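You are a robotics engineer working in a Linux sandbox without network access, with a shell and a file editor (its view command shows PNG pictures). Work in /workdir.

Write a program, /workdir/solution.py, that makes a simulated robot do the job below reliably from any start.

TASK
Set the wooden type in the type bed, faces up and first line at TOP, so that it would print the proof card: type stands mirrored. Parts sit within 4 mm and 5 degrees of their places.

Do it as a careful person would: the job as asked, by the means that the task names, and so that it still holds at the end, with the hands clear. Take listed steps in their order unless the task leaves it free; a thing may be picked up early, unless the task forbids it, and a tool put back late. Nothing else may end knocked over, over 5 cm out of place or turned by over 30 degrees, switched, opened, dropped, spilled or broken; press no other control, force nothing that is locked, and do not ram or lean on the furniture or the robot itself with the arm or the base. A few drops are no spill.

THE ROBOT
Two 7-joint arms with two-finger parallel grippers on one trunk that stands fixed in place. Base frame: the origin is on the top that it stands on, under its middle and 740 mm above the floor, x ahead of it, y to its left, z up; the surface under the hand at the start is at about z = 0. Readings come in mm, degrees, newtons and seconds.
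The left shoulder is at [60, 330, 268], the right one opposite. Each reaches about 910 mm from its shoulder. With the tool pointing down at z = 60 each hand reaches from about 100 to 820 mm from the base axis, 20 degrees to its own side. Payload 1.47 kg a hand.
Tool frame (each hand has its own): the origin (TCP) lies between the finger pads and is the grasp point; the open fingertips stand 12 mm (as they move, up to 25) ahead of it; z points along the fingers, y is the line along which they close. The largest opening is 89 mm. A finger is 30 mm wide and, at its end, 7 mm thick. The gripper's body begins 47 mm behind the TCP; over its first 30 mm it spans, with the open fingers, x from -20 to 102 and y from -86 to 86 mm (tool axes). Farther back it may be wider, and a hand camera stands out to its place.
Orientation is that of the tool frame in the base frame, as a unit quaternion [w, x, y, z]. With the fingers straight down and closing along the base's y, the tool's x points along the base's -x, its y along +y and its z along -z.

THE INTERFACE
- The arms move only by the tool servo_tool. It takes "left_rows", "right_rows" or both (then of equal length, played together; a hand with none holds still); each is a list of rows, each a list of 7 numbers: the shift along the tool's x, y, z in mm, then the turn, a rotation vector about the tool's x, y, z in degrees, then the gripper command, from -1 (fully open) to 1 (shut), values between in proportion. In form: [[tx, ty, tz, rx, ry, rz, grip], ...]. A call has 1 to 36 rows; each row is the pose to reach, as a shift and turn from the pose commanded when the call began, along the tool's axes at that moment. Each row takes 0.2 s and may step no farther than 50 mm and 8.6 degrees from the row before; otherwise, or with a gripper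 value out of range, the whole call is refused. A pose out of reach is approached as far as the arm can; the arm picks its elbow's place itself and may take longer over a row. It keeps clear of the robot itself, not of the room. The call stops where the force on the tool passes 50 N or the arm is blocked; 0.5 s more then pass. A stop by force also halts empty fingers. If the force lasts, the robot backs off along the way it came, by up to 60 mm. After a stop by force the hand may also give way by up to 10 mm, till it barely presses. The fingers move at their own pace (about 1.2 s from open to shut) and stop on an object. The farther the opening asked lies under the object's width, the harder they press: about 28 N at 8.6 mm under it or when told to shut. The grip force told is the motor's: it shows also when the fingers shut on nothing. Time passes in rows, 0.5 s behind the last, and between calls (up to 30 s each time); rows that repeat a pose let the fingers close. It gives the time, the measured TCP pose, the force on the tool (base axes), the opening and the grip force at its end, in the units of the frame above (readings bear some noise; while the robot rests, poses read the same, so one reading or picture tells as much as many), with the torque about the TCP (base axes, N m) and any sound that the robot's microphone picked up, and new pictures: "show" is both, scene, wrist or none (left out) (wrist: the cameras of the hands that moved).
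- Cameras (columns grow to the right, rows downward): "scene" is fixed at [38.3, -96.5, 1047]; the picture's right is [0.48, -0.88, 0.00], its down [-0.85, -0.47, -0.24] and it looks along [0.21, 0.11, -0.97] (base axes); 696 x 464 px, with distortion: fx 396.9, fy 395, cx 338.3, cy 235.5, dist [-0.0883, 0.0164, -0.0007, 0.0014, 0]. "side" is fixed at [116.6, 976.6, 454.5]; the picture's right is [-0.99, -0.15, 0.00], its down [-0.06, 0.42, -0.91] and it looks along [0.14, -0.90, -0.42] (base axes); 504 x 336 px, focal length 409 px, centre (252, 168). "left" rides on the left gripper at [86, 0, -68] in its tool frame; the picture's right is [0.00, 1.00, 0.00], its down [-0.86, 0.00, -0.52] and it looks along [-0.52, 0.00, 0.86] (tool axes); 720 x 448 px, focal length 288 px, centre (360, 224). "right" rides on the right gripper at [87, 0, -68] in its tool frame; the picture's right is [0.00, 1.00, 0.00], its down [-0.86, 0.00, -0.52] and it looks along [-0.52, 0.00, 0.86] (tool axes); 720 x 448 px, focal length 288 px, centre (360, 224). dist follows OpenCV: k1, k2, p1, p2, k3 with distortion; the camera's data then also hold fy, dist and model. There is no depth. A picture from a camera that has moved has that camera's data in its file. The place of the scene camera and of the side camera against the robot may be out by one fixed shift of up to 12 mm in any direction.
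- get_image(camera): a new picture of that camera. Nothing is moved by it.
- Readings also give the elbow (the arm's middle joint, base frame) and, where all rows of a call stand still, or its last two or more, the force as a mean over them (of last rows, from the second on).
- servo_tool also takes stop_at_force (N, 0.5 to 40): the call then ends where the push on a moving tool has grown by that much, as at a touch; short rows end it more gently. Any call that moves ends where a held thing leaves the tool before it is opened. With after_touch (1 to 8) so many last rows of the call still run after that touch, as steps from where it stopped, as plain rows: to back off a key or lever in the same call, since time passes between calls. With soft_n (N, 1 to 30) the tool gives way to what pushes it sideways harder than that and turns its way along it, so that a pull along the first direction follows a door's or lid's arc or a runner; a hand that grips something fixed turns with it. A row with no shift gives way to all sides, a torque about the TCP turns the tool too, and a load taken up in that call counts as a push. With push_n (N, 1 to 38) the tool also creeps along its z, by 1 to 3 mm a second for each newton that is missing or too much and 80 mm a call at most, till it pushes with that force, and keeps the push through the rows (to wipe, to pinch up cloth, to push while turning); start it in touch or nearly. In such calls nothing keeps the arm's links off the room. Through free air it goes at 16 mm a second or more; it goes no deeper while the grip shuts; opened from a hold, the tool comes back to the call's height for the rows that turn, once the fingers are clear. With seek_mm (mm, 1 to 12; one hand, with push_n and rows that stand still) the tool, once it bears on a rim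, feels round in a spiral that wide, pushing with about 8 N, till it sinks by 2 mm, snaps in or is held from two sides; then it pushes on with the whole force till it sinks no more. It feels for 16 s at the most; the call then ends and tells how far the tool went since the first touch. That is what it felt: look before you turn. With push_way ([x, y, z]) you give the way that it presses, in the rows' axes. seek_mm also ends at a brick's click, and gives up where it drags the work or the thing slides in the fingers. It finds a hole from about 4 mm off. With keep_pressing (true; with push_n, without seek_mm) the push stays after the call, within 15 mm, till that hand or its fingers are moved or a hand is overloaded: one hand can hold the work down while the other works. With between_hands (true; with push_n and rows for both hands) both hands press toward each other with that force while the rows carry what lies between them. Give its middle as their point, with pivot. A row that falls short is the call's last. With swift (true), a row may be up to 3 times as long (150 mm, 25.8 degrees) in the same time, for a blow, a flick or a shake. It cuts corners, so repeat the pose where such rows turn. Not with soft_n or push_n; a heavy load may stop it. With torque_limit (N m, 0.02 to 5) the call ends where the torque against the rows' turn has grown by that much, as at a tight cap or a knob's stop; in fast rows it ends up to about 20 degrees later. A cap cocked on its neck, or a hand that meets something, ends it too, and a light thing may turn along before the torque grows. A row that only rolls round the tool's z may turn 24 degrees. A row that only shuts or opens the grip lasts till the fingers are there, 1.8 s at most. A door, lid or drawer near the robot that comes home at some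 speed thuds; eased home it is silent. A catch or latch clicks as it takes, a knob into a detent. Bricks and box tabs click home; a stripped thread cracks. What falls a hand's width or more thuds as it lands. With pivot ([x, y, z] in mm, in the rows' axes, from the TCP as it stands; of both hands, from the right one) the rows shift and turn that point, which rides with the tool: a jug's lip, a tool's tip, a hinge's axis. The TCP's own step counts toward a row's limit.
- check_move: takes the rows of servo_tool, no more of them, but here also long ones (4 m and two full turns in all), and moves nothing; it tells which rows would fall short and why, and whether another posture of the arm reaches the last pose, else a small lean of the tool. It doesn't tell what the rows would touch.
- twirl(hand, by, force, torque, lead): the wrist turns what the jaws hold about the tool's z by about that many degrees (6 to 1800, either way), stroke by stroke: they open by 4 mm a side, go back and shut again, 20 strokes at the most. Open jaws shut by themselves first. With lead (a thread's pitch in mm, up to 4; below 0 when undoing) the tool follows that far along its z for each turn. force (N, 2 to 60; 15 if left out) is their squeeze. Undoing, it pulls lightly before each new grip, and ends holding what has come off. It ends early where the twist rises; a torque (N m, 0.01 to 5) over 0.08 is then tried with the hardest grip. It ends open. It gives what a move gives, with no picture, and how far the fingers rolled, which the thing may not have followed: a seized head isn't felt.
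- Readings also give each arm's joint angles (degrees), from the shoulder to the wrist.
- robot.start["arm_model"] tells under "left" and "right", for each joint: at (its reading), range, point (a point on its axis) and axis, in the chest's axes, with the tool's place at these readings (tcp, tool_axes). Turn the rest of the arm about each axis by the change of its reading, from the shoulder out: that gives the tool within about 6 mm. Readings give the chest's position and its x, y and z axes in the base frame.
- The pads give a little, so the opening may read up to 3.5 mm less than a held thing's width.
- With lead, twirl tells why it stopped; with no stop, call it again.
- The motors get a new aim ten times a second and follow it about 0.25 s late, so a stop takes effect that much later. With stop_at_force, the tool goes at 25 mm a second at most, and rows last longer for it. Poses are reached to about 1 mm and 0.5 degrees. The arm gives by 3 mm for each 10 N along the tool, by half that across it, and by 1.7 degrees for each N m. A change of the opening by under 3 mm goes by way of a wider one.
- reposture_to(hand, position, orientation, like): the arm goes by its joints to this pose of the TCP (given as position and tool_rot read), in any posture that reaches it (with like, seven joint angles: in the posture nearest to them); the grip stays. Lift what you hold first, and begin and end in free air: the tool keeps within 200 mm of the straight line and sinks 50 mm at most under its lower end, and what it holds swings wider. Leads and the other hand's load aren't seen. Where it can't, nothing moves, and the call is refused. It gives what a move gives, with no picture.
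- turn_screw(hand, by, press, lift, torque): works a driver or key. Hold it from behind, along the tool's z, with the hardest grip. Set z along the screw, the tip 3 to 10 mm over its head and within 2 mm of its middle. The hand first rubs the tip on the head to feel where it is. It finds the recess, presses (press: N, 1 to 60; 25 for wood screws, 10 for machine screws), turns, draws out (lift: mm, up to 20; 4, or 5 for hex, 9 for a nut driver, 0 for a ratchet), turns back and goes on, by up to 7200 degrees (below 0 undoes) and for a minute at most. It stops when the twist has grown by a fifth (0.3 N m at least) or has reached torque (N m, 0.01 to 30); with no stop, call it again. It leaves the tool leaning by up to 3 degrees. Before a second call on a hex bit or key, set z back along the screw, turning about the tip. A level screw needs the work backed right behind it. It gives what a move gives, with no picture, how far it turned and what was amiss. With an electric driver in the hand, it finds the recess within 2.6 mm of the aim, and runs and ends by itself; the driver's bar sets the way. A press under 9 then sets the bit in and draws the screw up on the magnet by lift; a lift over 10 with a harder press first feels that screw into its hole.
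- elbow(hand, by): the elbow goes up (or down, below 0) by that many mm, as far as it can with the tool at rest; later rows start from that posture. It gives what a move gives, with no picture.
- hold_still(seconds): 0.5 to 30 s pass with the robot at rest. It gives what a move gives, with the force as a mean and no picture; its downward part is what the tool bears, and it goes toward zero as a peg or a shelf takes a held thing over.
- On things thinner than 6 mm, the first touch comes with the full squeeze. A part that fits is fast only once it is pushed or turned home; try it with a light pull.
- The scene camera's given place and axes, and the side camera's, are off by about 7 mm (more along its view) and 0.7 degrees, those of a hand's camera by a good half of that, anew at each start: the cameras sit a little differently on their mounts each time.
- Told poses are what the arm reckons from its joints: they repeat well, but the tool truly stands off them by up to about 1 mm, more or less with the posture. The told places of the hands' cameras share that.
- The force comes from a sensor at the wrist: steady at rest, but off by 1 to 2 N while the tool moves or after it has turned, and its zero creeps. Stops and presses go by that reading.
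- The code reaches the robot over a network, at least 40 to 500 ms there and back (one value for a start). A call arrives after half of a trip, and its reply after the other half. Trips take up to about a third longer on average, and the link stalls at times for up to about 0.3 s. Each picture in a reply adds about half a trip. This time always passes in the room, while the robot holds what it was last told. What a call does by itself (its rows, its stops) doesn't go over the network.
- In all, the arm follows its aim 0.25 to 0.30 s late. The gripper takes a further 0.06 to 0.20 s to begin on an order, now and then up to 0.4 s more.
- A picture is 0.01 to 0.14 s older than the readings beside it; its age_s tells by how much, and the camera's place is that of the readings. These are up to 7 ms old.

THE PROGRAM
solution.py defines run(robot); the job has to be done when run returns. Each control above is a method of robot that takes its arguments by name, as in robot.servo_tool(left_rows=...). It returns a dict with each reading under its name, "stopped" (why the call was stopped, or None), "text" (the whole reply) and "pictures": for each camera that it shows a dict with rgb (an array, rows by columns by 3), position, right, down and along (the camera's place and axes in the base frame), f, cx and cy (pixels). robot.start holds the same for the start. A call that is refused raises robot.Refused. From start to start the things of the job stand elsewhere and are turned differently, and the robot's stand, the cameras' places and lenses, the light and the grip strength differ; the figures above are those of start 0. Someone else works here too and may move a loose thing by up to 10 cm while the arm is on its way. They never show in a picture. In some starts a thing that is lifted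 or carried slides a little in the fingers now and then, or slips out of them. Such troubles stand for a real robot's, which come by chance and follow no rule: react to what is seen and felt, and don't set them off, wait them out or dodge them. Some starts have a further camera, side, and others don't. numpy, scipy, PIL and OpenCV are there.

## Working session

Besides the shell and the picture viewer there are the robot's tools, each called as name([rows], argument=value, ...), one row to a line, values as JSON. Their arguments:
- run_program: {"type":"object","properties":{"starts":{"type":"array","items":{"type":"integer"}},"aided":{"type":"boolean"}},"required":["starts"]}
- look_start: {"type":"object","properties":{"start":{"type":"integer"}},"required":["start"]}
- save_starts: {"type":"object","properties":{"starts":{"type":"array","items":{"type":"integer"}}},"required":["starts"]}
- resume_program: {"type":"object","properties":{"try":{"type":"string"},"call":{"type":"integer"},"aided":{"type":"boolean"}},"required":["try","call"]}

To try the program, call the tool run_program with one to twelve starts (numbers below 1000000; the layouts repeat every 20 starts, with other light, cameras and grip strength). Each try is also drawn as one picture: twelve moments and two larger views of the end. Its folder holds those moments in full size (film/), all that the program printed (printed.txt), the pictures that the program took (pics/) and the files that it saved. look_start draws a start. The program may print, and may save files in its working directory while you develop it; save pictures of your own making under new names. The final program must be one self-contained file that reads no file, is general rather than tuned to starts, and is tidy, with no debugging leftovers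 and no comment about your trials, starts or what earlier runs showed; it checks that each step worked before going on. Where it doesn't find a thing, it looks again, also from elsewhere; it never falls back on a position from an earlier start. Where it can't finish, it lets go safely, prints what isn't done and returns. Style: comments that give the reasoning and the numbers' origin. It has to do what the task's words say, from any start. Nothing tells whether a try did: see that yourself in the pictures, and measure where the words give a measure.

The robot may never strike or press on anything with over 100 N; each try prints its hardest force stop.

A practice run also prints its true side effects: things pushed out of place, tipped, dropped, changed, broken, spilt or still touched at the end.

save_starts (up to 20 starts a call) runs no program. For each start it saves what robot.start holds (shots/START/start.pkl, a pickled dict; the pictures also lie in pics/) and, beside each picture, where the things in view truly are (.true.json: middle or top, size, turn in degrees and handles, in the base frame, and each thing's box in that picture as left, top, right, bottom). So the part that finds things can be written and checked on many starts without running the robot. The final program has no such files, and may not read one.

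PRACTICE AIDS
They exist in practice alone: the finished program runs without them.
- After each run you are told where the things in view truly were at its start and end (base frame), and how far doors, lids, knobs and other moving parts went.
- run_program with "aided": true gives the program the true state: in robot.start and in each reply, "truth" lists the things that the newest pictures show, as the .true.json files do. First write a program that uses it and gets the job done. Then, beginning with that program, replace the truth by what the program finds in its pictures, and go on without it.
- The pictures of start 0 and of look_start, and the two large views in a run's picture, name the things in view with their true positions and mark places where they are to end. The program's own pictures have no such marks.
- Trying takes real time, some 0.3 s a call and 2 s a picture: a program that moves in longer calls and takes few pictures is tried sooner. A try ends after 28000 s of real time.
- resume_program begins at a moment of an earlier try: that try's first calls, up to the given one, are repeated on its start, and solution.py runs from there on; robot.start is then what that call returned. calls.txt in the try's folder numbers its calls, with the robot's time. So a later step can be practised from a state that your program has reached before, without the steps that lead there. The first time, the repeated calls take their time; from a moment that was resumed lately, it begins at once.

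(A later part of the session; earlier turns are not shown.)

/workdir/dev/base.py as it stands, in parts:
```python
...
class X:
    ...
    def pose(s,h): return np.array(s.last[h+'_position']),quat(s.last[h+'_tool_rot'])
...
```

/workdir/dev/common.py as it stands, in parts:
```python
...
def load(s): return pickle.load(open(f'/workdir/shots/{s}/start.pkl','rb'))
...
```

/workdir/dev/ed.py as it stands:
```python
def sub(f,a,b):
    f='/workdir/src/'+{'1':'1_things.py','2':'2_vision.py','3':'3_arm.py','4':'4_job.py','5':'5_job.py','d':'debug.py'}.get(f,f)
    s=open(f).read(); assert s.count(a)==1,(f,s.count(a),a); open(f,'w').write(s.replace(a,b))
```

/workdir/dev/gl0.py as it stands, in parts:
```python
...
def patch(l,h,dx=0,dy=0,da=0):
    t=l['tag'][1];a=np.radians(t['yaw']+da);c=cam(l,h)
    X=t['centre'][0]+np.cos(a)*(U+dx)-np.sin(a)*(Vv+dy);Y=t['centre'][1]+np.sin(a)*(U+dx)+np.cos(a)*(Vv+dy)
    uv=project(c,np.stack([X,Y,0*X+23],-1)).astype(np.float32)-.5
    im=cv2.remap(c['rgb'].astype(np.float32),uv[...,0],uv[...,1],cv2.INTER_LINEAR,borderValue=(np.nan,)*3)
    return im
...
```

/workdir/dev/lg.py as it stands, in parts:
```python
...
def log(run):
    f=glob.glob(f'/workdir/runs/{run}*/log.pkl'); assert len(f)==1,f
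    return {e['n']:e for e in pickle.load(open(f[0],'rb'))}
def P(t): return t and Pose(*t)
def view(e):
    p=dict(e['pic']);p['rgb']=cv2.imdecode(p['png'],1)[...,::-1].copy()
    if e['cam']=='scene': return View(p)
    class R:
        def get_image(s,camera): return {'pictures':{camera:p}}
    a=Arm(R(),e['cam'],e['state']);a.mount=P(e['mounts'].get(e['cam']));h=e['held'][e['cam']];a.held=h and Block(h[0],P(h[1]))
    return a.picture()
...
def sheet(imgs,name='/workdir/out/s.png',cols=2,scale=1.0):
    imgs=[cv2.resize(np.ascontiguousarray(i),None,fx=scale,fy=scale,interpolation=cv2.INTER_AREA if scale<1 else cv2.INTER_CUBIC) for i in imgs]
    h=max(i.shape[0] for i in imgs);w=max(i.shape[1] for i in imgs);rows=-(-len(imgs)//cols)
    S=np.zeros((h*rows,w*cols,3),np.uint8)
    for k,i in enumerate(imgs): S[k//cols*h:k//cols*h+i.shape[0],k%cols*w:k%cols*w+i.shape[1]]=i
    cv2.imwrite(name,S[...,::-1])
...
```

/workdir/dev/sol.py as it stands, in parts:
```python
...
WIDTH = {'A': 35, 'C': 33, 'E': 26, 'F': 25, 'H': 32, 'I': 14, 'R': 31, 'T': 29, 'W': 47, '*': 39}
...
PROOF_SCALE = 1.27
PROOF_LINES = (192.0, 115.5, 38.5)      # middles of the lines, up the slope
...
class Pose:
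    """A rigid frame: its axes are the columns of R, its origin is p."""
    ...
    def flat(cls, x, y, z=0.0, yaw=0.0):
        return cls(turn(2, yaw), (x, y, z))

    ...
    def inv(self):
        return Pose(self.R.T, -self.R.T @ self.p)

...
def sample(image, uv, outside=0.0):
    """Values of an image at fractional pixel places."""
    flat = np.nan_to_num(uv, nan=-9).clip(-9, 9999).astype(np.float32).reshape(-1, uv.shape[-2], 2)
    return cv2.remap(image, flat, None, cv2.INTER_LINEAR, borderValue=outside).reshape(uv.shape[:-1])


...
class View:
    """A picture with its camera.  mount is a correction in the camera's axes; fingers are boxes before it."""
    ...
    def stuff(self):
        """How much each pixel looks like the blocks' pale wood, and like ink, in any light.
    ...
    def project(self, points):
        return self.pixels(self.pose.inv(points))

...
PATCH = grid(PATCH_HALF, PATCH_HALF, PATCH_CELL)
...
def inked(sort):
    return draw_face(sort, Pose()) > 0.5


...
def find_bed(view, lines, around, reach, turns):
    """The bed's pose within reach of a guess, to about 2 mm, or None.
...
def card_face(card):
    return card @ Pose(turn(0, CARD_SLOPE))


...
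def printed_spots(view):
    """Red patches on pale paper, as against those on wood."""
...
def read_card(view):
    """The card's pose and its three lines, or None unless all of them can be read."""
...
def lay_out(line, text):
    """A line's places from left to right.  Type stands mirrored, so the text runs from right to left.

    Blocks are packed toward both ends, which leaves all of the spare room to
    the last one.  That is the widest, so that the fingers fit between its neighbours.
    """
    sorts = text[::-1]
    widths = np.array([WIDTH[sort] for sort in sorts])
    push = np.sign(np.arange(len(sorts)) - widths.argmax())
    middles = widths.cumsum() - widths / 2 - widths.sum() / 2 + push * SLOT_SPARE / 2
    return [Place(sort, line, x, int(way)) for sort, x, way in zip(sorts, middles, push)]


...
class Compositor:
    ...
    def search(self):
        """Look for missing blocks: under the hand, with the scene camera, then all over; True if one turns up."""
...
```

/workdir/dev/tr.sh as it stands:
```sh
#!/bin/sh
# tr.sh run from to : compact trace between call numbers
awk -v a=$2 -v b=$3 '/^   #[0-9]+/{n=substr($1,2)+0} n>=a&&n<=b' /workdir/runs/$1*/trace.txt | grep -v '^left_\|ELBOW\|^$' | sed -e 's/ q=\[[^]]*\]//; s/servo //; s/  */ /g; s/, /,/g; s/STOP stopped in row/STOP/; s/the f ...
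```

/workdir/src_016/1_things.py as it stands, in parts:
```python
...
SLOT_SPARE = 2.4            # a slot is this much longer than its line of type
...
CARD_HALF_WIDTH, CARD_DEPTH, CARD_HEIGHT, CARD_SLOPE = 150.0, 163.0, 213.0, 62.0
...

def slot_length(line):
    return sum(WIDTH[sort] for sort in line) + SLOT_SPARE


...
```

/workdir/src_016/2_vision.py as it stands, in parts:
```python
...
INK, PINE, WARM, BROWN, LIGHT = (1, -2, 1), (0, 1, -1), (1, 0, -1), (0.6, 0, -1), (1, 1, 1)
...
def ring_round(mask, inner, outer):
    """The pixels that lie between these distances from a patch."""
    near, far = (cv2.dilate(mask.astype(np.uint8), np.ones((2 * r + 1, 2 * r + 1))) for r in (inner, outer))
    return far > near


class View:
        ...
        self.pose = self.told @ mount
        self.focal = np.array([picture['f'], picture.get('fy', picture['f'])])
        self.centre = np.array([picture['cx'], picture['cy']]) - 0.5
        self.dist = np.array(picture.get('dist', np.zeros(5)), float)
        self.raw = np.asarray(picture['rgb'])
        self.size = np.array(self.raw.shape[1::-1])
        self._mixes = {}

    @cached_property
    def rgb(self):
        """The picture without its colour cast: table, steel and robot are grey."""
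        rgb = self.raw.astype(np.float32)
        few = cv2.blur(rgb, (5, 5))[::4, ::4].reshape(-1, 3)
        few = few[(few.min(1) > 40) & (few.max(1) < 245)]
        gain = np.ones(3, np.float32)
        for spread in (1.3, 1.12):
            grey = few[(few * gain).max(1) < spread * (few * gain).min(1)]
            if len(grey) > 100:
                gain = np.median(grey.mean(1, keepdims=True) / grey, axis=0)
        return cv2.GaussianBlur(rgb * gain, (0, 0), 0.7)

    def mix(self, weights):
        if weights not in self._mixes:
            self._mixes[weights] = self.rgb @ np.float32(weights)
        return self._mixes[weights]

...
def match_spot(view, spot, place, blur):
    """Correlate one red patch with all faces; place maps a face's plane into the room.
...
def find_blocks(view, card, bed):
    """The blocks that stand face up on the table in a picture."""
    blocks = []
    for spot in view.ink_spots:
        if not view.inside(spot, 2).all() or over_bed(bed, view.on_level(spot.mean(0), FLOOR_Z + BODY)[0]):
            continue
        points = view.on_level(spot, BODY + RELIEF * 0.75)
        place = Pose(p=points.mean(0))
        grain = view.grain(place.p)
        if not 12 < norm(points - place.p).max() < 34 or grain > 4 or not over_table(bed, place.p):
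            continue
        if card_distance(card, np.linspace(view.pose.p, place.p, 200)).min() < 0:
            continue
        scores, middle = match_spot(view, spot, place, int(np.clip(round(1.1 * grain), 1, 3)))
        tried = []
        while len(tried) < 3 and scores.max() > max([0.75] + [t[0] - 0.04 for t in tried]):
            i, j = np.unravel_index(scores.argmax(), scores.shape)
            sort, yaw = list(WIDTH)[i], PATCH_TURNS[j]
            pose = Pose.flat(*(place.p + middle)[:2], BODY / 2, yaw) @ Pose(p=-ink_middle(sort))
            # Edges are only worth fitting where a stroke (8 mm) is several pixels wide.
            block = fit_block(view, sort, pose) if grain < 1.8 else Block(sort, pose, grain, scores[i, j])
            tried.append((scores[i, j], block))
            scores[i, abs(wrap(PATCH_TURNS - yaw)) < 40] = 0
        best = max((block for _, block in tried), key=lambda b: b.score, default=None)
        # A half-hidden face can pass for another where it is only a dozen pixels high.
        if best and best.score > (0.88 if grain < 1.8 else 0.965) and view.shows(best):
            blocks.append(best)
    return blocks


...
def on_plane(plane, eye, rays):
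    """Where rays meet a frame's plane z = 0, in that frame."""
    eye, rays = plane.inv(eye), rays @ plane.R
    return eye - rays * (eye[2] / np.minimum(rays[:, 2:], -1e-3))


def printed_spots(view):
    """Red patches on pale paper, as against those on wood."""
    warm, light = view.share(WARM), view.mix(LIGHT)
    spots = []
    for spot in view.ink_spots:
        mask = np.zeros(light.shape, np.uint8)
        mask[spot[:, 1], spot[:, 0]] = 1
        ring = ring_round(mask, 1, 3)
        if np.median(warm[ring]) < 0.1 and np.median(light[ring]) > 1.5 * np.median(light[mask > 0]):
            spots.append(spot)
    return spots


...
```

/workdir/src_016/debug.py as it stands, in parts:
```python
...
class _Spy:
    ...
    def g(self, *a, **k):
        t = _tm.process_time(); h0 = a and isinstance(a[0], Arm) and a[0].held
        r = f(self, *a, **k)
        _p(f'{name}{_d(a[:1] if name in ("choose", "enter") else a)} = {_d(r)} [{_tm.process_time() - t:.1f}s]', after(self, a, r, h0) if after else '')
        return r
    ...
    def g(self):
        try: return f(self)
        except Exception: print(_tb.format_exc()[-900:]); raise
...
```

```bash
cd /workdir/dev; cat > t16.py <<'E'
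from lg import *
import re
for d in sorted(glob.glob('/workdir/runs/01[01456]*')):
    tr=[l for l in open(d+'/trace.txt') if l.startswith('take_stock')]
    L=pickle.load(open(d+'/log.pkl','rb'))
    t=next(t for e in L if e.get('truth') for t in (e['truth']['things'] if isinstance(e['truth'],dict) else e['truth']) if 'card' in t['name'])
    T=Pose.flat(*t['centre'][:2],0,t['yaw'])
    out=[]
    for l in tr[:1]+tr[-1:]:
        m=re.search(r'card mid \[([^\]]*)\]@(\S+)',l);p=np.array(m[1].split(),float);out.append((*T.inv(p)[:2],float(m[2])-t['yaw']))
    print(d[-12:],np.round(out,1).tolist(),t['size'])
E
python t16.py
```

```text
/010_start20 [[-4.1, 9.1, 1.5], [-4.1, 9.1, 1.5]] [300.0, 163.0, 213.0]
/010_start21 [[-4.2, 2.8, 1.0], [-4.2, 2.8, 1.0]] [300.0, 163.0, 213.0]
/010_start22 [[-1.1, 13.6, -0.5], [-1.1, 13.6, -0.5]] [300.0, 163.0, 213.0]
/010_start23 [[-1.2, -4.7, 3.0], [-1.2, -4.7, 3.0]] [300.0, 163.0, 213.0]
/010_start25 [[-7.5, -3.9, 4.0], [-7.5, -3.9, 4.0]] [300.0, 163.0, 213.0]
/010_start26 [[-3.0, -5.0, -1.0], [-3.0, -5.0, -1.0]] [300.0, 163.0, 213.0]
/010_start28 [[-5.6, 6.9, 1.5], [-5.6, 6.9, 1.5]] [300.0, 163.0, 213.0]
/010_start29 [[2.2, 2.8, -0.5], [2.2, 2.8, -0.5]] [300.0, 163.0, 213.0]
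/010_start30 [[2.0, -5.7, 0.5], [2.0, -5.7, 0.5]] [300.0, 163.0, 213.0]
/010_start31 [[-4.8, -2.5, 1.5], [-4.8, -2.5, 1.5]] [300.0, 163.0, 213.0]
/011_start33 [[-1.9, 0.4, 1.5], [-1.9, 0.4, 1.5]] [300.0, 163.0, 213.0]
/011_start34 [[-2.0, 4.8, -4.0], [-2.0, 4.8, -4.0]] [300.0, 163.0, 213.0]
/011_start35 [[-3.5, 5.6, 1.5], [-3.5, 5.6, 1.5]] [300.0, 163.0, 213.0]
/011_start37 [[-4.5, -0.7, 1.5], [-4.5, -0.7, 1.5]] [300.0, 163.0, 213.0]
/011_start38 [[-1.9, -1.6, 2.0], [-1.9, -1.6, 2.0]] [300.0, 163.0, 213.0]
/011_start39 [[1.5, -4.0, 2.0], [1.5, -4.0, 2.0]] [300.0, 163.0, 213.0]
/011_start44 [[2.1, 8.3, 1.0], [2.1, 8.3, 1.0]] [300.0, 163.0, 213.0]
/011_start47 [[-5.6, 7.6, 1.5], [-5.6, 7.6, 1.5]] [300.0, 163.0, 213.0]
/011_start52 [[-0.4, -6.2, 0.5], [-0.4, -6.2, 0.5]] [300.0, 163.0, 213.0]
/011_start56 [[3.2, 8.7, -3.0], [3.2, 8.7, -3.0]] [300.0, 163.0, 213.0]
/011_start62 [[-3.6, -1.9, 0.5], [-3.6, -1.9, 0.5]] [300.0, 163.0, 213.0]
/011_start63 [[-2.4, 4.6, 3.5], [2.7, 7.5, 1.0]] [300.0, 163.0, 213.0]
014_start100 [[-3.3, 5.1, 1.5], [-3.3, 5.1, 1.5]] [300.0, 163.0, 213.0]
014_start101 [[-0.7, 12.7, 1.5], [-0.7, 12.7, 1.5]] [300.0, 163.0, 213.0]
014_start103 [[0.1, -1.6, 3.0], [0.1, -1.6, 3.0]] [300.0, 163.0, 213.0]
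014_start104 [[-1.0, 3.2, 2.0], [-1.0, 3.2, 2.0]] [300.0, 163.0, 213.0]
014_start105 [[-1.7, 5.6, 2.5], [-1.7, 5.6, 2.5]] [300.0, 163.0, 213.0]
014_start106 [[-1.1, 10.7, 1.0], [-1.1, 10.7, 1.0]] [300.0, 163.0, 213.0]
014_start107 [[-3.9, 3.0, 1.5], [-3.9, 3.0, 1.5]] [300.0, 163.0, 213.0]
014_start108 [[-1.0, 3.8, 1.0], [-1.0, 3.8, 1.0]] [300.0, 163.0, 213.0]
014_start109 [[-3.4, 0.2, -1.0], [-3.4, 0.2, -1.0]] [300.0, 163.0, 213.0]
014_start112 [[0.9, -1.8, 0.0], [0.9, -1.8, 0.0]] [300.0, 163.0, 213.0]
014_start119 [[-2.5, 10.5, 1.5], [-0.9, 5.8, 0.5]] [300.0, 163.0, 213.0]
/014_start52 [[-0.5, -6.2, 0.5], [-0.5, -6.2, 0.5]] [300.0, 163.0, 213.0]
015_start102 [[-4.8, 5.4, 1.0], [-4.8, 5.4, 1.0]] [300.0, 163.0, 213.0]
015_start110 [[-4.7, 0.3, 2.0], [-4.1, 1.3, 1.5]] [300.0, 163.0, 213.0]
015_start111 [[3.6, -0.7, 1.0], [3.6, -0.7, 1.0]] [300.0, 163.0, 213.0]
015_start113 [[-5.4, 10.8, 1.0], [-5.4, 10.8, 1.0]] [300.0, 163.0, 213.0]
015_start114 [[-1.9, 7.0, 1.0], [-1.9, 7.0, 1.0]] [300.0, 163.0, 213.0]
015_start115 [[2.3, -1.0, 2.0], [2.3, -1.0, 2.0]] [300.0, 163.0, 213.0]
015_start116 [[-2.3, 11.0, -3.0], [-2.3, 11.0, -3.0]] [300.0, 163.0, 213.0]
015_start117 [[4.7, 2.7, 1.0], [4.7, 2.7, 1.0]] [300.0, 163.0, 213.0]
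016_start101 [[-0.4, 12.7, 1.5], [-0.4, 12.7, 1.5]] [300.0, 163.0, 213.0]
016_start115 [[-2.7, 4.5, 1.0], [-2.7, 4.5, 1.0]] [300.0, 163.0, 213.0]
016_start118 [[1.6, 4.1, 0.5], [1.6, 4.1, 0.5]] [300.0, 163.0, 213.0]
016_start120 [[-2.5, -1.1, 1.0], [-2.5, -1.1, 1.0]] [300.0, 163.0, 213.0]
016_start121 [[-5.4, 14.5, 1.5], [-5.4, 14.5, 1.5]] [300.0, 163.0, 213.0]
016_start122 [[0.3, 17.1, 0.5], [0.3, 17.1, 0.5]] [300.0, 163.0, 213.0]
016_start123 [[-0.4, -3.4, 1.5], [-3.6, 1.4, 1.0]] [300.0, 163.0, 213.0]
016_start124 [[-9.3, 8.0, 1.5], [-9.3, 8.0, 1.5]] [300.0, 163.0, 213.0]
016_start125 [[-3.4, 1.1, 1.0], [-3.4, 1.1, 1.0]] [300.0, 163.0, 213.0]
016_start126 [[0.2, 0.9, 2.0], [0.2, 0.9, 2.0]] [300.0, 163.0, 213.0]
```

```bash
cd /workdir/dev; cat > t17.py <<'E'
from lg import *
import re,sys,time
def fit_card(view, card, lines):
    points = []
    for line, up in zip(lines, PROOF_LINES):
        widths = np.array([WIDTH[sort] for sort in line])
        for sort, x in zip(line, widths.cumsum() - widths / 2 - widths.sum() / 2):
            points.append((PATCH[inked(sort)][::7] * (-1, 1, 1) + X * x) * PROOF_SCALE + Y * up)
    points = np.vstack(points)
    def cover(c): return sum(sample(v.stuff[1], v.project(card_face(c)(points))).sum() for v in view)
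    for size in (8, 4, 2, 1):
        steps = product(np.arange(-2, 3) * size, repeat=3)
        card = max((card @ Pose.flat(x / 2, y, 0, yaw / 4) for x, y, yaw in steps), key=cover)
    return card
E=[]
for d in sorted(glob.glob('/workdir/runs/01[46]*'))[int(sys.argv[1])::2]:
    L=pickle.load(open(d+'/log.pkl','rb'))
    t=next(t for e in L if e.get('truth') for t in (e['truth']['things'] if isinstance(e['truth'],dict) else e['truth']) if 'card' in t['name'])
    T=Pose.flat(*t['centre'][:2],0,t['yaw'])
    s=view(L[0]);card,lines=read_card(s);by=find_bed(s,lines,Pose.flat(350,0),400,range(240,300,4) if t['yaw']>-110 else range(200,260,4));bed=P(L[-1]['bed'])
    s.pose=s.told@Pose(p=(bed.p-by.p)@s.told.R);card,lines=read_card(s)
    W=[]
    for e in L[1:11]:
        if e['cam']!='scene': v=view(e);v.pose=v.told@P(L[-1]['mounts'][e['cam']]);W.append(v)
    t0=time.time();out=[]
    for c in (card,fit_card([s],card,lines),fit_card(W,card,lines)):
        out+=[*T.inv(c(Y*81.5))[:2],c.yaw-t['yaw']]
    E.append(out);print(d[-12:],np.round(out,1),round(time.time()-t0,1))
print(np.mean(E,0),np.std(E,0))
E
python t17.py 0 > /tmp/o0 & python t17.py 1 > /tmp/o1; wait; cat /tmp/o0 /tmp/o1
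```

```text
Traceback (most recent call last):
  File "/workdir/dev/t17.py", line 20, in <module>
    s=view(L[0]);card,lines=read_card(s);by=find_bed(s,lines,Pose.flat(350,0),400,range(240,300,4) if t['yaw']>-110 else range(200,260,4));bed=P(L[-1]['bed'])
                 ^^^^^^^^^^
TypeError: cannot unpack non-iterable NoneType object
Traceback (most recent call last):
  File "/workdir/dev/t17.py", line 20, in <module>
    s=view(L[0]);card,lines=read_card(s);by=find_bed(s,lines,Pose.flat(350,0),400,range(240,300,4) if t['yaw']>-110 else range(200,260,4));bed=P(L[-1]['bed'])
                 ^^^^^^^^^^
TypeError: cannot unpack non-iterable NoneType object
```

```bash
cd /workdir/dev; python - <<'E'
from lg import *
for d in sorted(glob.glob('/workdir/runs/01[46]*'))[:6]:
    L=pickle.load(open(d+'/log.pkl','rb'))
    print(d,[(e['n'],e['cam']) for e in L[:3]], [bool(read_card(view(e))) for e in L if e['cam']=='scene'], glob.glob(d+'/pics/*scene.png')[:3])
E
```

```text
/workdir/runs/014_start100 [(8, 'scene'), (13, 'left'), (17, 'left')] [False, False, False, False, False] ['/workdir/runs/014_start100/pics/000_scene.png', '/workdir/runs/014_start100/pics/010_scene.png', '/workdir/runs/014_start100/pics/444_scene.png']
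/workdir/runs/014_start101 [(11, 'scene'), (16, 'left'), (20, 'left')] [False, False, False, False] ['/workdir/runs/014_start101/pics/000_scene.png', '/workdir/runs/014_start101/pics/013_scene.png', '/workdir/runs/014_start101/pics/496_scene.png']
/workdir/runs/014_start103 [(11, 'scene'), (16, 'left'), (20, 'left')] [False, False, False, False] ['/workdir/runs/014_start103/pics/371_scene.png', '/workdir/runs/014_start103/pics/349_scene.png', '/workdir/runs/014_start103/pics/000_scene.png']
/workdir/runs/014_start104 [(10, 'scene'), (15, 'left'), (20, 'left')] [False, False, False, False] ['/workdir/runs/014_start104/pics/299_scene.png', '/workdir/runs/014_start104/pics/000_scene.png', '/workdir/runs/014_start104/pics/449_scene.png']
/workdir/runs/014_start105 [(8, 'scene'), (13, 'left'), (17, 'left')] [False, False, False, False, False] ['/workdir/runs/014_start105/pics/299_scene.png', '/workdir/runs/014_start105/pics/000_scene.png', '/workdir/runs/014_start105/pics/010_scene.png']
/workdir/runs/014_start106 [(8, 'scene'), (13, 'left'), (16, 'left')] [False, False] ['/workdir/runs/014_start106/pics/505_scene.png', '/workdir/runs/014_start106/pics/000_scene.png', '/workdir/runs/014_start106/pics/433_scene.png']
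```

```bash
cd /workdir/dev; python - <<'E'
from lg import *
import json
d='/workdir/runs/014_start100'
L=pickle.load(open(d+'/log.pkl','rb'))
e=L[0];print({k:v for k,v in e['pic'].items() if k!='png'})
v=view(e);print(v.raw.shape,len(v.ink_spots),len(printed_spots(v)))
im=cv2.imread(d+'/pics/010_scene.png')[...,::-1];print(im.shape,abs(im.astype(int)-v.raw).mean())
p=dict(e['pic']);p['rgb']=im;w=View(p);print(len(w.ink_spots),len(printed_spots(w)),read_card(w))
sheet([v.raw,im])
E
```

```text
{'position': array([ -33.7, -133.4, 1018.7]), 'right': array([ 0.77, -0.63,  0.  ]), 'down': array([-0.59, -0.72, -0.37]), 'along': array([ 0.23,  0.29, -0.93]), 'f': 398.1, 'cx': 338.3, 'cy': 235.5, 'fy': 396.2, 'dist': array([-0.09,  0.02, -0.  ,  0.  ,  0.  ]), 'model': 'radial', 'age_s': 0.042}
(464, 696, 3) 28 9
(464, 696, 3) 1.1269879607609987
28 9 None
```

View /workdir/out/s.png

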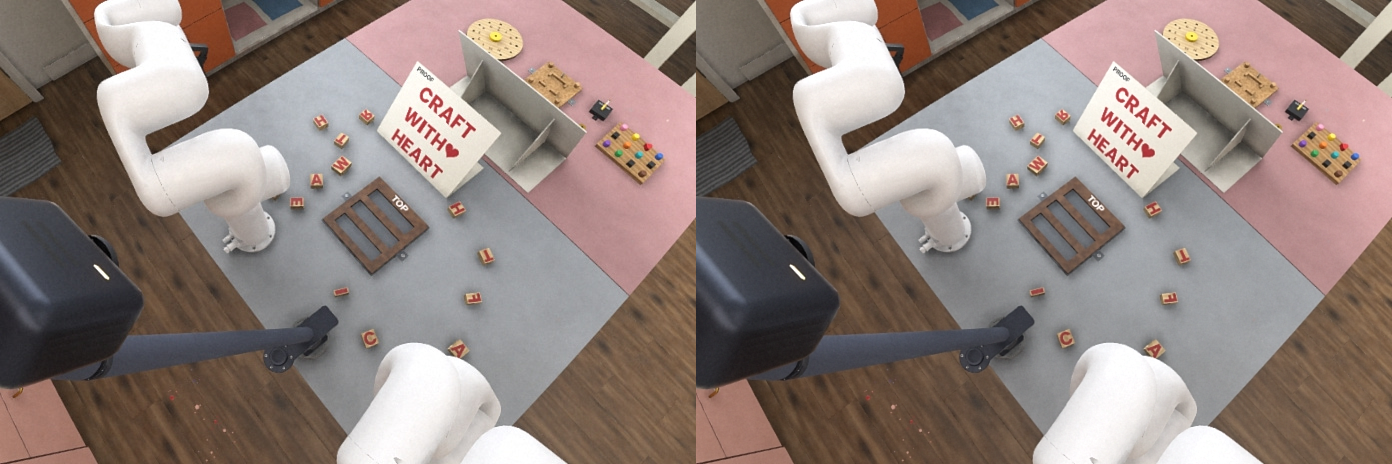

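```bash
cd /workdir; dev/tr.sh 016_start120 5 26 150; for f in runs/01[0146]*/trace.txt; do echo -n "$(awk '/^calibrate/{exit} /pic (left|right)/{c++} END{print c}' $f) "; done; echo; cd dev; python - <<'E'
from lg import *
d='/workdir/runs/014_start100'
L=pickle.load(open(d+'/log.pkl','rb'))
v=view(L[0]);im=v.raw.copy();g=np.random.default_rng(1)
for s in v.ink_spots: im[s[:,1],s[:,0]]=g.integers(0,255,3)
sheet([v.raw[50:210,360:520],im[50:210,360:520]],scale=4)
E
```

```text
 #5 r n=2 t=8.2 [518.1,-42.6,293.4] F=[-0.2,-0.1,-0.2] w=88.9/0.1 
 #7 r n=35 t=16.4 [122.4,-623.8,289.6] F=[-0.2,-0.2,-0.1] w=88.9/0.1 
park(right) = None 
 #8 pic scene
 #10 l n=36 t=25.3 [377.8,124.9,289.7] F=[-0.3,-0.4,-0.2] w=88.9/0.0 
 #11 l n=6 t=27.3 [319.9,40.0,290.4] F=[0.2,-0.7,0.1] w=88.9/0.1 
 #12 elbow l n=0 t=28.7 [320.3,40.3,290.3] F=[0.1,-0.7,0.2] w=88.9/0.1 
 #13 pic left
 #15 l n=36 t=37.9 [239.6,580.5,252.5] F=[-0.7,0.2,-0.6] w=88.9/0.1 
 #16 l n=3 t=39.2 [211.8,593.6,250.5] F=[-0.2,-0.1,-0.6] w=88.9/0.0 
 #17 elbow l n=0 t=40.5 [211.9,593.3,250.3] F=[-0.5,0.7,-0.7] w=88.9/0.0 
 #18 pic left
 #20 l n=13 t=44.4 [462.7,365.2,251.0] F=[-0.8,0.5,-1.0] w=88.9/0.1 
 #21 pic left
 #23 l n=13 t=48.3 [255.7,96.8,250.3] F=[-0.4,0.4,-0.7] w=88.9/0.1 
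 #24 elbow l n=0 t=49.7 [256.1,96.9,250.7] F=[-0.7,0.7,-0.6] w=88.9/0.1 
 #25 pic left
6 6 7 6 6 6 6 7 6 6 5 6 6 7 6 6 6 6 7 7 6 7 6 6 6 6 6 5 6 6 5 7 6 7 6 7 6 6 6 6 6 6 6 5 
```

View /workdir/out/s.png

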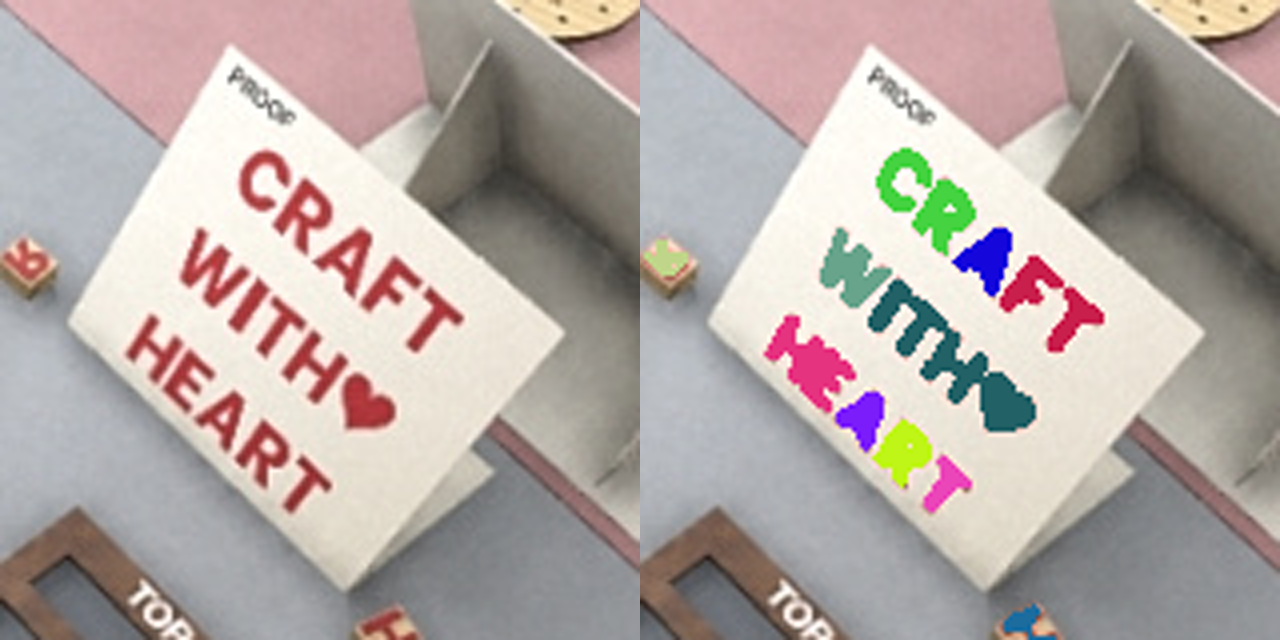

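```bash
cd /workdir/dev; python - <<'E'
from ed import sub
sub('2','''    @cached_property
    def ink_spots(self):
        """Pixels of each red patch.  Ink has a share of 0.2 to 0.5, the bed's wood under 0.05.

        Glare lowers the share but leaves the hue.
        """
        share = self.share(INK)
        red = (share > 0.13) | ((share > 0.05) & (self.mix(INK) > np.maximum(0.6 * self.mix(WARM), 20)))
''','''    def ink_spots(self, glossy):
        """Pixels of each red patch.  Ink has a share of 0.2 to 0.5, the bed's wood under 0.05.

        On a glossy face, glare lowers the share but leaves the hue.
        """
        share = self.share(INK)
        red = share > 0.13
        if glossy:
            red |= (share > 0.05) & (self.mix(INK) > np.maximum(0.6 * self.mix(WARM), 20))
''')
sub('2','''    blocks = []
    for spot in view.ink_spots:''','''    blocks = []
    for spot in view.ink_spots(glossy=True):''')
s=open('/workdir/src/2_vision.py').read()
s=s[:s.index('def printed_spots(view):')]+'''def on_paper(view, spot):
    """Whether a red patch has pale paper round it, as against wood."""
    light = view.mix(LIGHT)
    mask = np.zeros(light.shape, bool)
    mask[spot[:, 1], spot[:, 0]] = True
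    ring = ring_round(mask, 1, 3)
    return np.median(view.share(WARM)[ring]) < 0.1 and np.median(light[ring]) > 1.5 * np.median(light[mask])


def fit_card(view, card, lines):
    """Refine the card's pose, by ever smaller steps, till its known print covers the most ink."""
    points = np.vstack([(PATCH[inked(sort)][::7] * (-1, 1, 1) + X * x) * PROOF_SCALE + Y * up
                        for line, up in zip(lines, PROOF_LINES) for sort, x in zip(line, letter_middles(line))])
    for size in (8, 4, 2, 1):
        near = (card @ Pose.flat(x / 2, y, 0, yaw / 4) for x, y, yaw in product(np.arange(-2, 3) * size, repeat=3))
        card = max(near, key=lambda pose: sample(view.mix(INK), view.project(card_face(pose)(points))).sum())
    return card


def read_card(view):
    """The card's pose and its three lines, or None unless all of them can be read."""
    spots = view.ink_spots(glossy=False)
    printed = [spot for spot in spots if on_paper(view, spot)]
    if len(printed) < 3:
        return None
    pixels = np.vstack(printed)
    rays = view.rays(pixels[::len(pixels) // 700 + 1])

    def on_lines(yaw, distance):
        """How well the ink keeps to the three lines if the card stands so."""
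        card = Pose.flat(0, 0, yaw=yaw) @ Pose(p=Y * distance)
        up = on_plane(card_face(card), view.pose.p, rays)[:, 1:2]
        return np.clip((16 * PROOF_SCALE + 2 - abs(up - PROOF_LINES).min(1)) / 5, -1, 1).sum(), yaw, distance, card

    # The card faces the robot from somewhere within its reach.
    _, yaw, distance, _ = max(on_lines(a, d) for a, d in product(range(-150, -29, 4), range(200, 800, 6)))
    *_, card = max(on_lines(yaw + a, distance + d) for a, d in product(np.arange(-4, 4.1, 0.5), range(-20, 21)))
    card @= Pose(p=X * np.median(on_plane(card_face(card), view.pose.p, rays)[:, 0]))
    face = card_face(card)
    letters = [[], [], []]
    for spot in spots:
        points = on_plane(face, view.pose.p, view.rays(spot))
        middle = (points.min(0) + points.max(0)) / 2
        line = abs(middle[1] - PROOF_LINES).argmin()
        in_line = abs(middle[0]) < CARD_HALF_WIDTH - 15 and abs(middle[1] - PROOF_LINES[line]) < 10
        if in_line and 30 < np.ptp(points[:, 1]) < 50:      # letters are 41 mm high
            # Print is the mirror image of type, so the patch is taken from right to left.
            scores, _ = match_spot(view, spot, lambda p: face(middle + p * (-PROOF_SCALE, PROOF_SCALE, 0)), 1)
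            if scores[:, 0].max() < 0.8:
                return None
            letters[line].append((middle[0], list(WIDTH)[scores[:, 0].argmax()]))
    if not all(letters):
        return None
    lines = tuple(''.join(sort for _, sort in sorted(line)) for line in letters)
    # The lines are centred and closely set, so every letter implies the same
    # middle of the card, unless one is hidden or misread.
    middles = np.concatenate([sorted(x for x, _ in line) - letter_middles(text) * PROOF_SCALE
                              for line, text in zip(letters, lines)])
    return (fit_card(view, card @ Pose(p=X * middles.mean()), lines), lines) if np.ptp(middles) < 9 else None


'''
open('/workdir/src/2_vision.py','w').write(s)
sub('1','''def slot_length(line):''','''def letter_middles(sorts):
    """Where the middles of blocks lie that stand close together in a row, from the middle of the row."""
    widths = np.array([WIDTH[sort] for sort in sorts])
    return widths.cumsum() - widths / 2 - widths.sum() / 2


def slot_length(line):''')
sub('4','''    widths = np.array([WIDTH[sort] for sort in sorts])
    push = np.sign(np.arange(len(sorts)) - widths.argmax())
    middles = widths.cumsum() - widths / 2 - widths.sum() / 2 + push * SLOT_SPARE / 2
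''','''    push = np.sign(np.arange(len(sorts)) - np.argmax([WIDTH[sort] for sort in sorts]))
    middles = letter_middles(sorts) + push * SLOT_SPARE / 2
''')
f='/workdir/src/1_things.py';s=open(f).read().rstrip('\n')+'\n\n\n';open(f,'w').write(s)
f='/workdir/src/2_vision.py';s=open(f).read().lstrip('\n');open(f,'w').write(s)
E
cd ..; ./build.sh; cd dev; cat > t17.py <<'E'
from lg import *
import re,sys,time
E=[]
for d in sorted(glob.glob('/workdir/runs/01[01456]*'))[int(sys.argv[1])::2]:
    L=pickle.load(open(d+'/log.pkl','rb'))
    t=next(t for e in L if e.get('truth') for t in (e['truth']['things'] if isinstance(e['truth'],dict) else e['truth']) if 'card' in t['name'])
    T=Pose.flat(*t['centre'][:2],0,t['yaw']);lines=('CRAFT','WITH*','HEART')
    s=view(L[0]);t0=time.time();r0=read_card(s);t0=time.time()-t0;by=find_bed(s,lines,Pose.flat(350,0),400,range(240,300,4) if t['yaw']>-110 else range(200,260,4));bed=P(L[-1]['bed'])
    s.pose=s.told@Pose(p=(bed.p-by.p)@s.told.R);r1=read_card(s)
    r2=read_card(view(L[1])) if L[1]['pic']['along'][2]>-0.8 else None
    out=[]
    for r in (r0,r1,r2):
        out+=[*T.inv(r[0](Y*81.5))[:2],r[0].yaw-t['yaw']] if r else [np.nan]*3
        if r and r[1]!=lines: print('WRONG',r[1])
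    E.append(out);print(d[-12:],np.round(out,1),round(t0,1))
print(np.nanmean(E,0),np.nanstd(E,0))
E
python t17.py 0 > /tmp/o0 & python t17.py 1 > /tmp/o1; wait; cat /tmp/o0 /tmp/o1
```

```text
/010_start20 [-0.7  5.7 -0.8 -0.2 -0.3 -0.8 -2.9  8.8 -1. ] 0.5
/010_start22 [ 1.2 -1.2 -1.8  1.7 -1.2 -1.8  nan  nan  nan] 0.5
/010_start25 [-9.2  9.7  0.5 -2.6  3.1  0.5  nan  nan  nan] 0.5
/010_start28 [ 1.5 10.8  0.2 -1.8  4.7  0.  -4.7  7.9 -0.3] 0.4
/010_start30 [-5.6 12.3 -1.   2.3  2.3 -1.2  3.3 -4.9 -2.2] 0.4
/011_start33 [ -1.9 -13.2   0.2  -1.1  -0.2   0.2   nan   nan   nan] 0.4
/011_start35 [ 9.9 29.   1.2 -4.4  3.6  1.5  nan  nan  nan] 0.4
/011_start38 [-14.3  -1.   -0.5   0.1   1.   -0.5  -0.9  -0.8   0. ] 0.4
/011_start44 [ 2.5  4.4 -0.2  1.   6.3 -0.2  2.9  8.3 -0.2] 0.4
/011_start52 [nan nan nan nan nan nan 3.3 1.9 0.2] 0.3
/011_start62 [-8.9 20.1  0.  -3.6  7.1  0.   nan  nan  nan] 0.4
014_start100 [ nan  nan  nan  nan  nan  nan -1.7  4.3 -1. ] 0.4
014_start103 [ 8.6 11.3  0.2  2.2 11.3  0.2  1.6  0.6 -0.5] 0.4
014_start105 [-14.7   8.2  -0.8   0.8   6.7  -0.8   nan   nan   nan] 0.4
014_start107 [ 0.6 -9.9  1.5 -4.8  3.9  1.8 -3.2  3.2 -0.5] 0.4
014_start109 [15.9 -3.5 -0.2  3.3  3.5 -0.2  nan  nan  nan] 0.4
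014_start119 [-7.5  5.5 -1.  -0.2  5.7 -0.8 -1.9  9.8  0.8] 0.4
015_start102 [  6.5 -17.5  -1.    3.6  -0.8  -0.8  -4.1   5.4  -0.2] 0.4
015_start111 [ 8.9 21.9  1.  -3.6  3.6  1.2  4.5  0.2 -0.2] 0.4
015_start114 [  9.6 -13.8   0.   -1.3   7.    0.2   nan   nan   nan] 0.5
015_start116 [-14.7   5.   -0.3  -3.3  -0.2   0.    nan   nan   nan] 0.4
016_start101 [-2.9  2.1  0.  -2.8  2.8  0.2  1.  11.5 -1. ] 0.4
016_start118 [ nan  nan  nan  nan  nan  nan  2.5  5.1 -1.5] 0.3
016_start121 [ 7.1 -5.1 -0.5 -0.8  3.1 -0.5  nan  nan  nan] 0.4
016_start123 [17.  -9.   0.2 -2.8  1.3  0.5  0.5 -3.6 -0.2] 0.4
016_start125 [ 6.4  8.7 -0.5  0.7 -0.6 -0.5 -2.6  1.3 -0.2] 0.4
[ 0.66  3.5  -0.14 -0.77  3.21 -0.07 -0.16  3.69 -0.52] [ 9.13 11.56  0.75  2.42  3.1   0.81  2.86  4.66  0.69]
/010_start21 [  2.7 -19.1   0.   -0.3   1.6   0.   -3.2   3.1  -1.5] 0.5
/010_start23 [-0.8 -3.6  0.2 -1.   3.4  0.2  0.6 -3.5 -0.5] 0.5
/010_start26 [ -8.7 -17.2  -1.    3.9   2.8  -1.   -3.   -4.8   0. ] 0.4
/010_start29 [ 5.7  9.3  0.2  1.2 -1.7  0.2 -2.1 -3.6  1.5] 0.4
/010_start31 [ 7.1  1.3 -0.8  5.8  5.3 -0.8 -3.5 -0.9  0. ] 0.4
/011_start34 [-10.4 -16.1   0.2  -4.6   4.    0.2   nan   nan   nan] 0.4
/011_start37 [13.  -0.2  1.   1.6  7.6  0.8  nan  nan  nan] 0.5
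/011_start39 [-6.3 13.5 -0.8 -1.4  6.5 -0.8  2.3 -3.  -0. ] 0.4
/011_start47 [ 5.  -8.7  1.2  1.7  0.2  1.2 -4.7  7.7 -1. ] 0.4
/011_start56 [ 1.8 -6.8 -0.3 -3.2  1.1 -0.3  3.5  9.1 -1. ] 0.4
/011_start63 [ 2.6 15.3  0.2  3.1  7.3  0.2 -1.9  1.7 -0.2] 0.4
014_start101 [-2.8  1.8  0.2 -2.8  2.8  0.2  0.8 10.8 -0.8] 0.4
014_start104 [-6.5 -7.6 -0.2  0.8 -0.6 -0.2 -0.2  3.   0. ] 0.4
014_start106 [nan nan nan nan nan nan nan nan nan] 0.3
014_start108 [ 1.4 17.8  0.8 -1.6  6.7  0.8 -0.1  3.7 -0.8] 0.4
014_start112 [-1.4 11.4  0.2  0.7  4.8  0.2  1.7  1.5  0.8] 0.4
/014_start52 [nan nan nan nan nan nan nan nan nan] 0.3
015_start110 [-0.4 -0.7  0.5 -3.1  0.3  0.5 -2.9  0.1 -1.8] 0.4
015_start113 [ nan  nan  nan  nan  nan  nan -4.5 10.8 -1.8] 0.4
015_start115 [ nan  nan  nan  nan  nan  nan  2.7 -1.5  1.2] 0.3
015_start117 [13.5 19.  -0.8  5.   7.9 -0.5  5.5  2.9 -0.2] 0.4
016_start115 [nan nan nan nan nan nan nan nan nan] 0.3
016_start120 [-4.1  8.4 -1.  -1.4  4.4 -1.  -1.  -1.5 -2. ] 0.4
016_start122 [-9.1 12.3  0.2 -1.1  2.1  0.   nan  nan  nan] 0.4
016_start124 [14.3 11.5 -0.  -1.   6.3 -0.   nan  nan  nan] 0.4
016_start126 [-4.6  2.2 -0.2 -5.4  3.6 -0.   0.9  0.9  1.2] 0.4
[ 0.57  2.08  0.01 -0.16  3.64  0.01 -0.49  1.92 -0.36] [ 7.15 11.34  0.6   2.92  2.76  0.57  2.77  4.67  1.01]
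```

```bash
cd /workdir/dev; python - <<'E'
from lg import *
ims=[]
for d,k in (('014_start106',0),('014_start106',1),('014_start52',0),('016_start115',0),('016_start115',1),('014_start100',0),('016_start118',0),('015_start113',0),('014_start52',1)):
    L=pickle.load(open('/workdir/runs/'+d+'/log.pkl','rb'))
    v=view(L[k]);im=v.raw.copy();g=np.random.default_rng(1)
    for s in v.ink_spots(False): im[s[:,1],s[:,0]]=g.integers(0,255,3)
    c=np.round(v.project(card_face(P(L[-1]['card']))(Y*115))).astype(int);h=75 if k==0 else 200
    im=cv2.getRectSubPix(im,(2*h,2*h),tuple(map(float,c)));ims.append(cv2.resize(im,(400,400),interpolation=cv2.INTER_NEAREST))
sheet(ims,cols=3)
E
```

```text
(no output)
```

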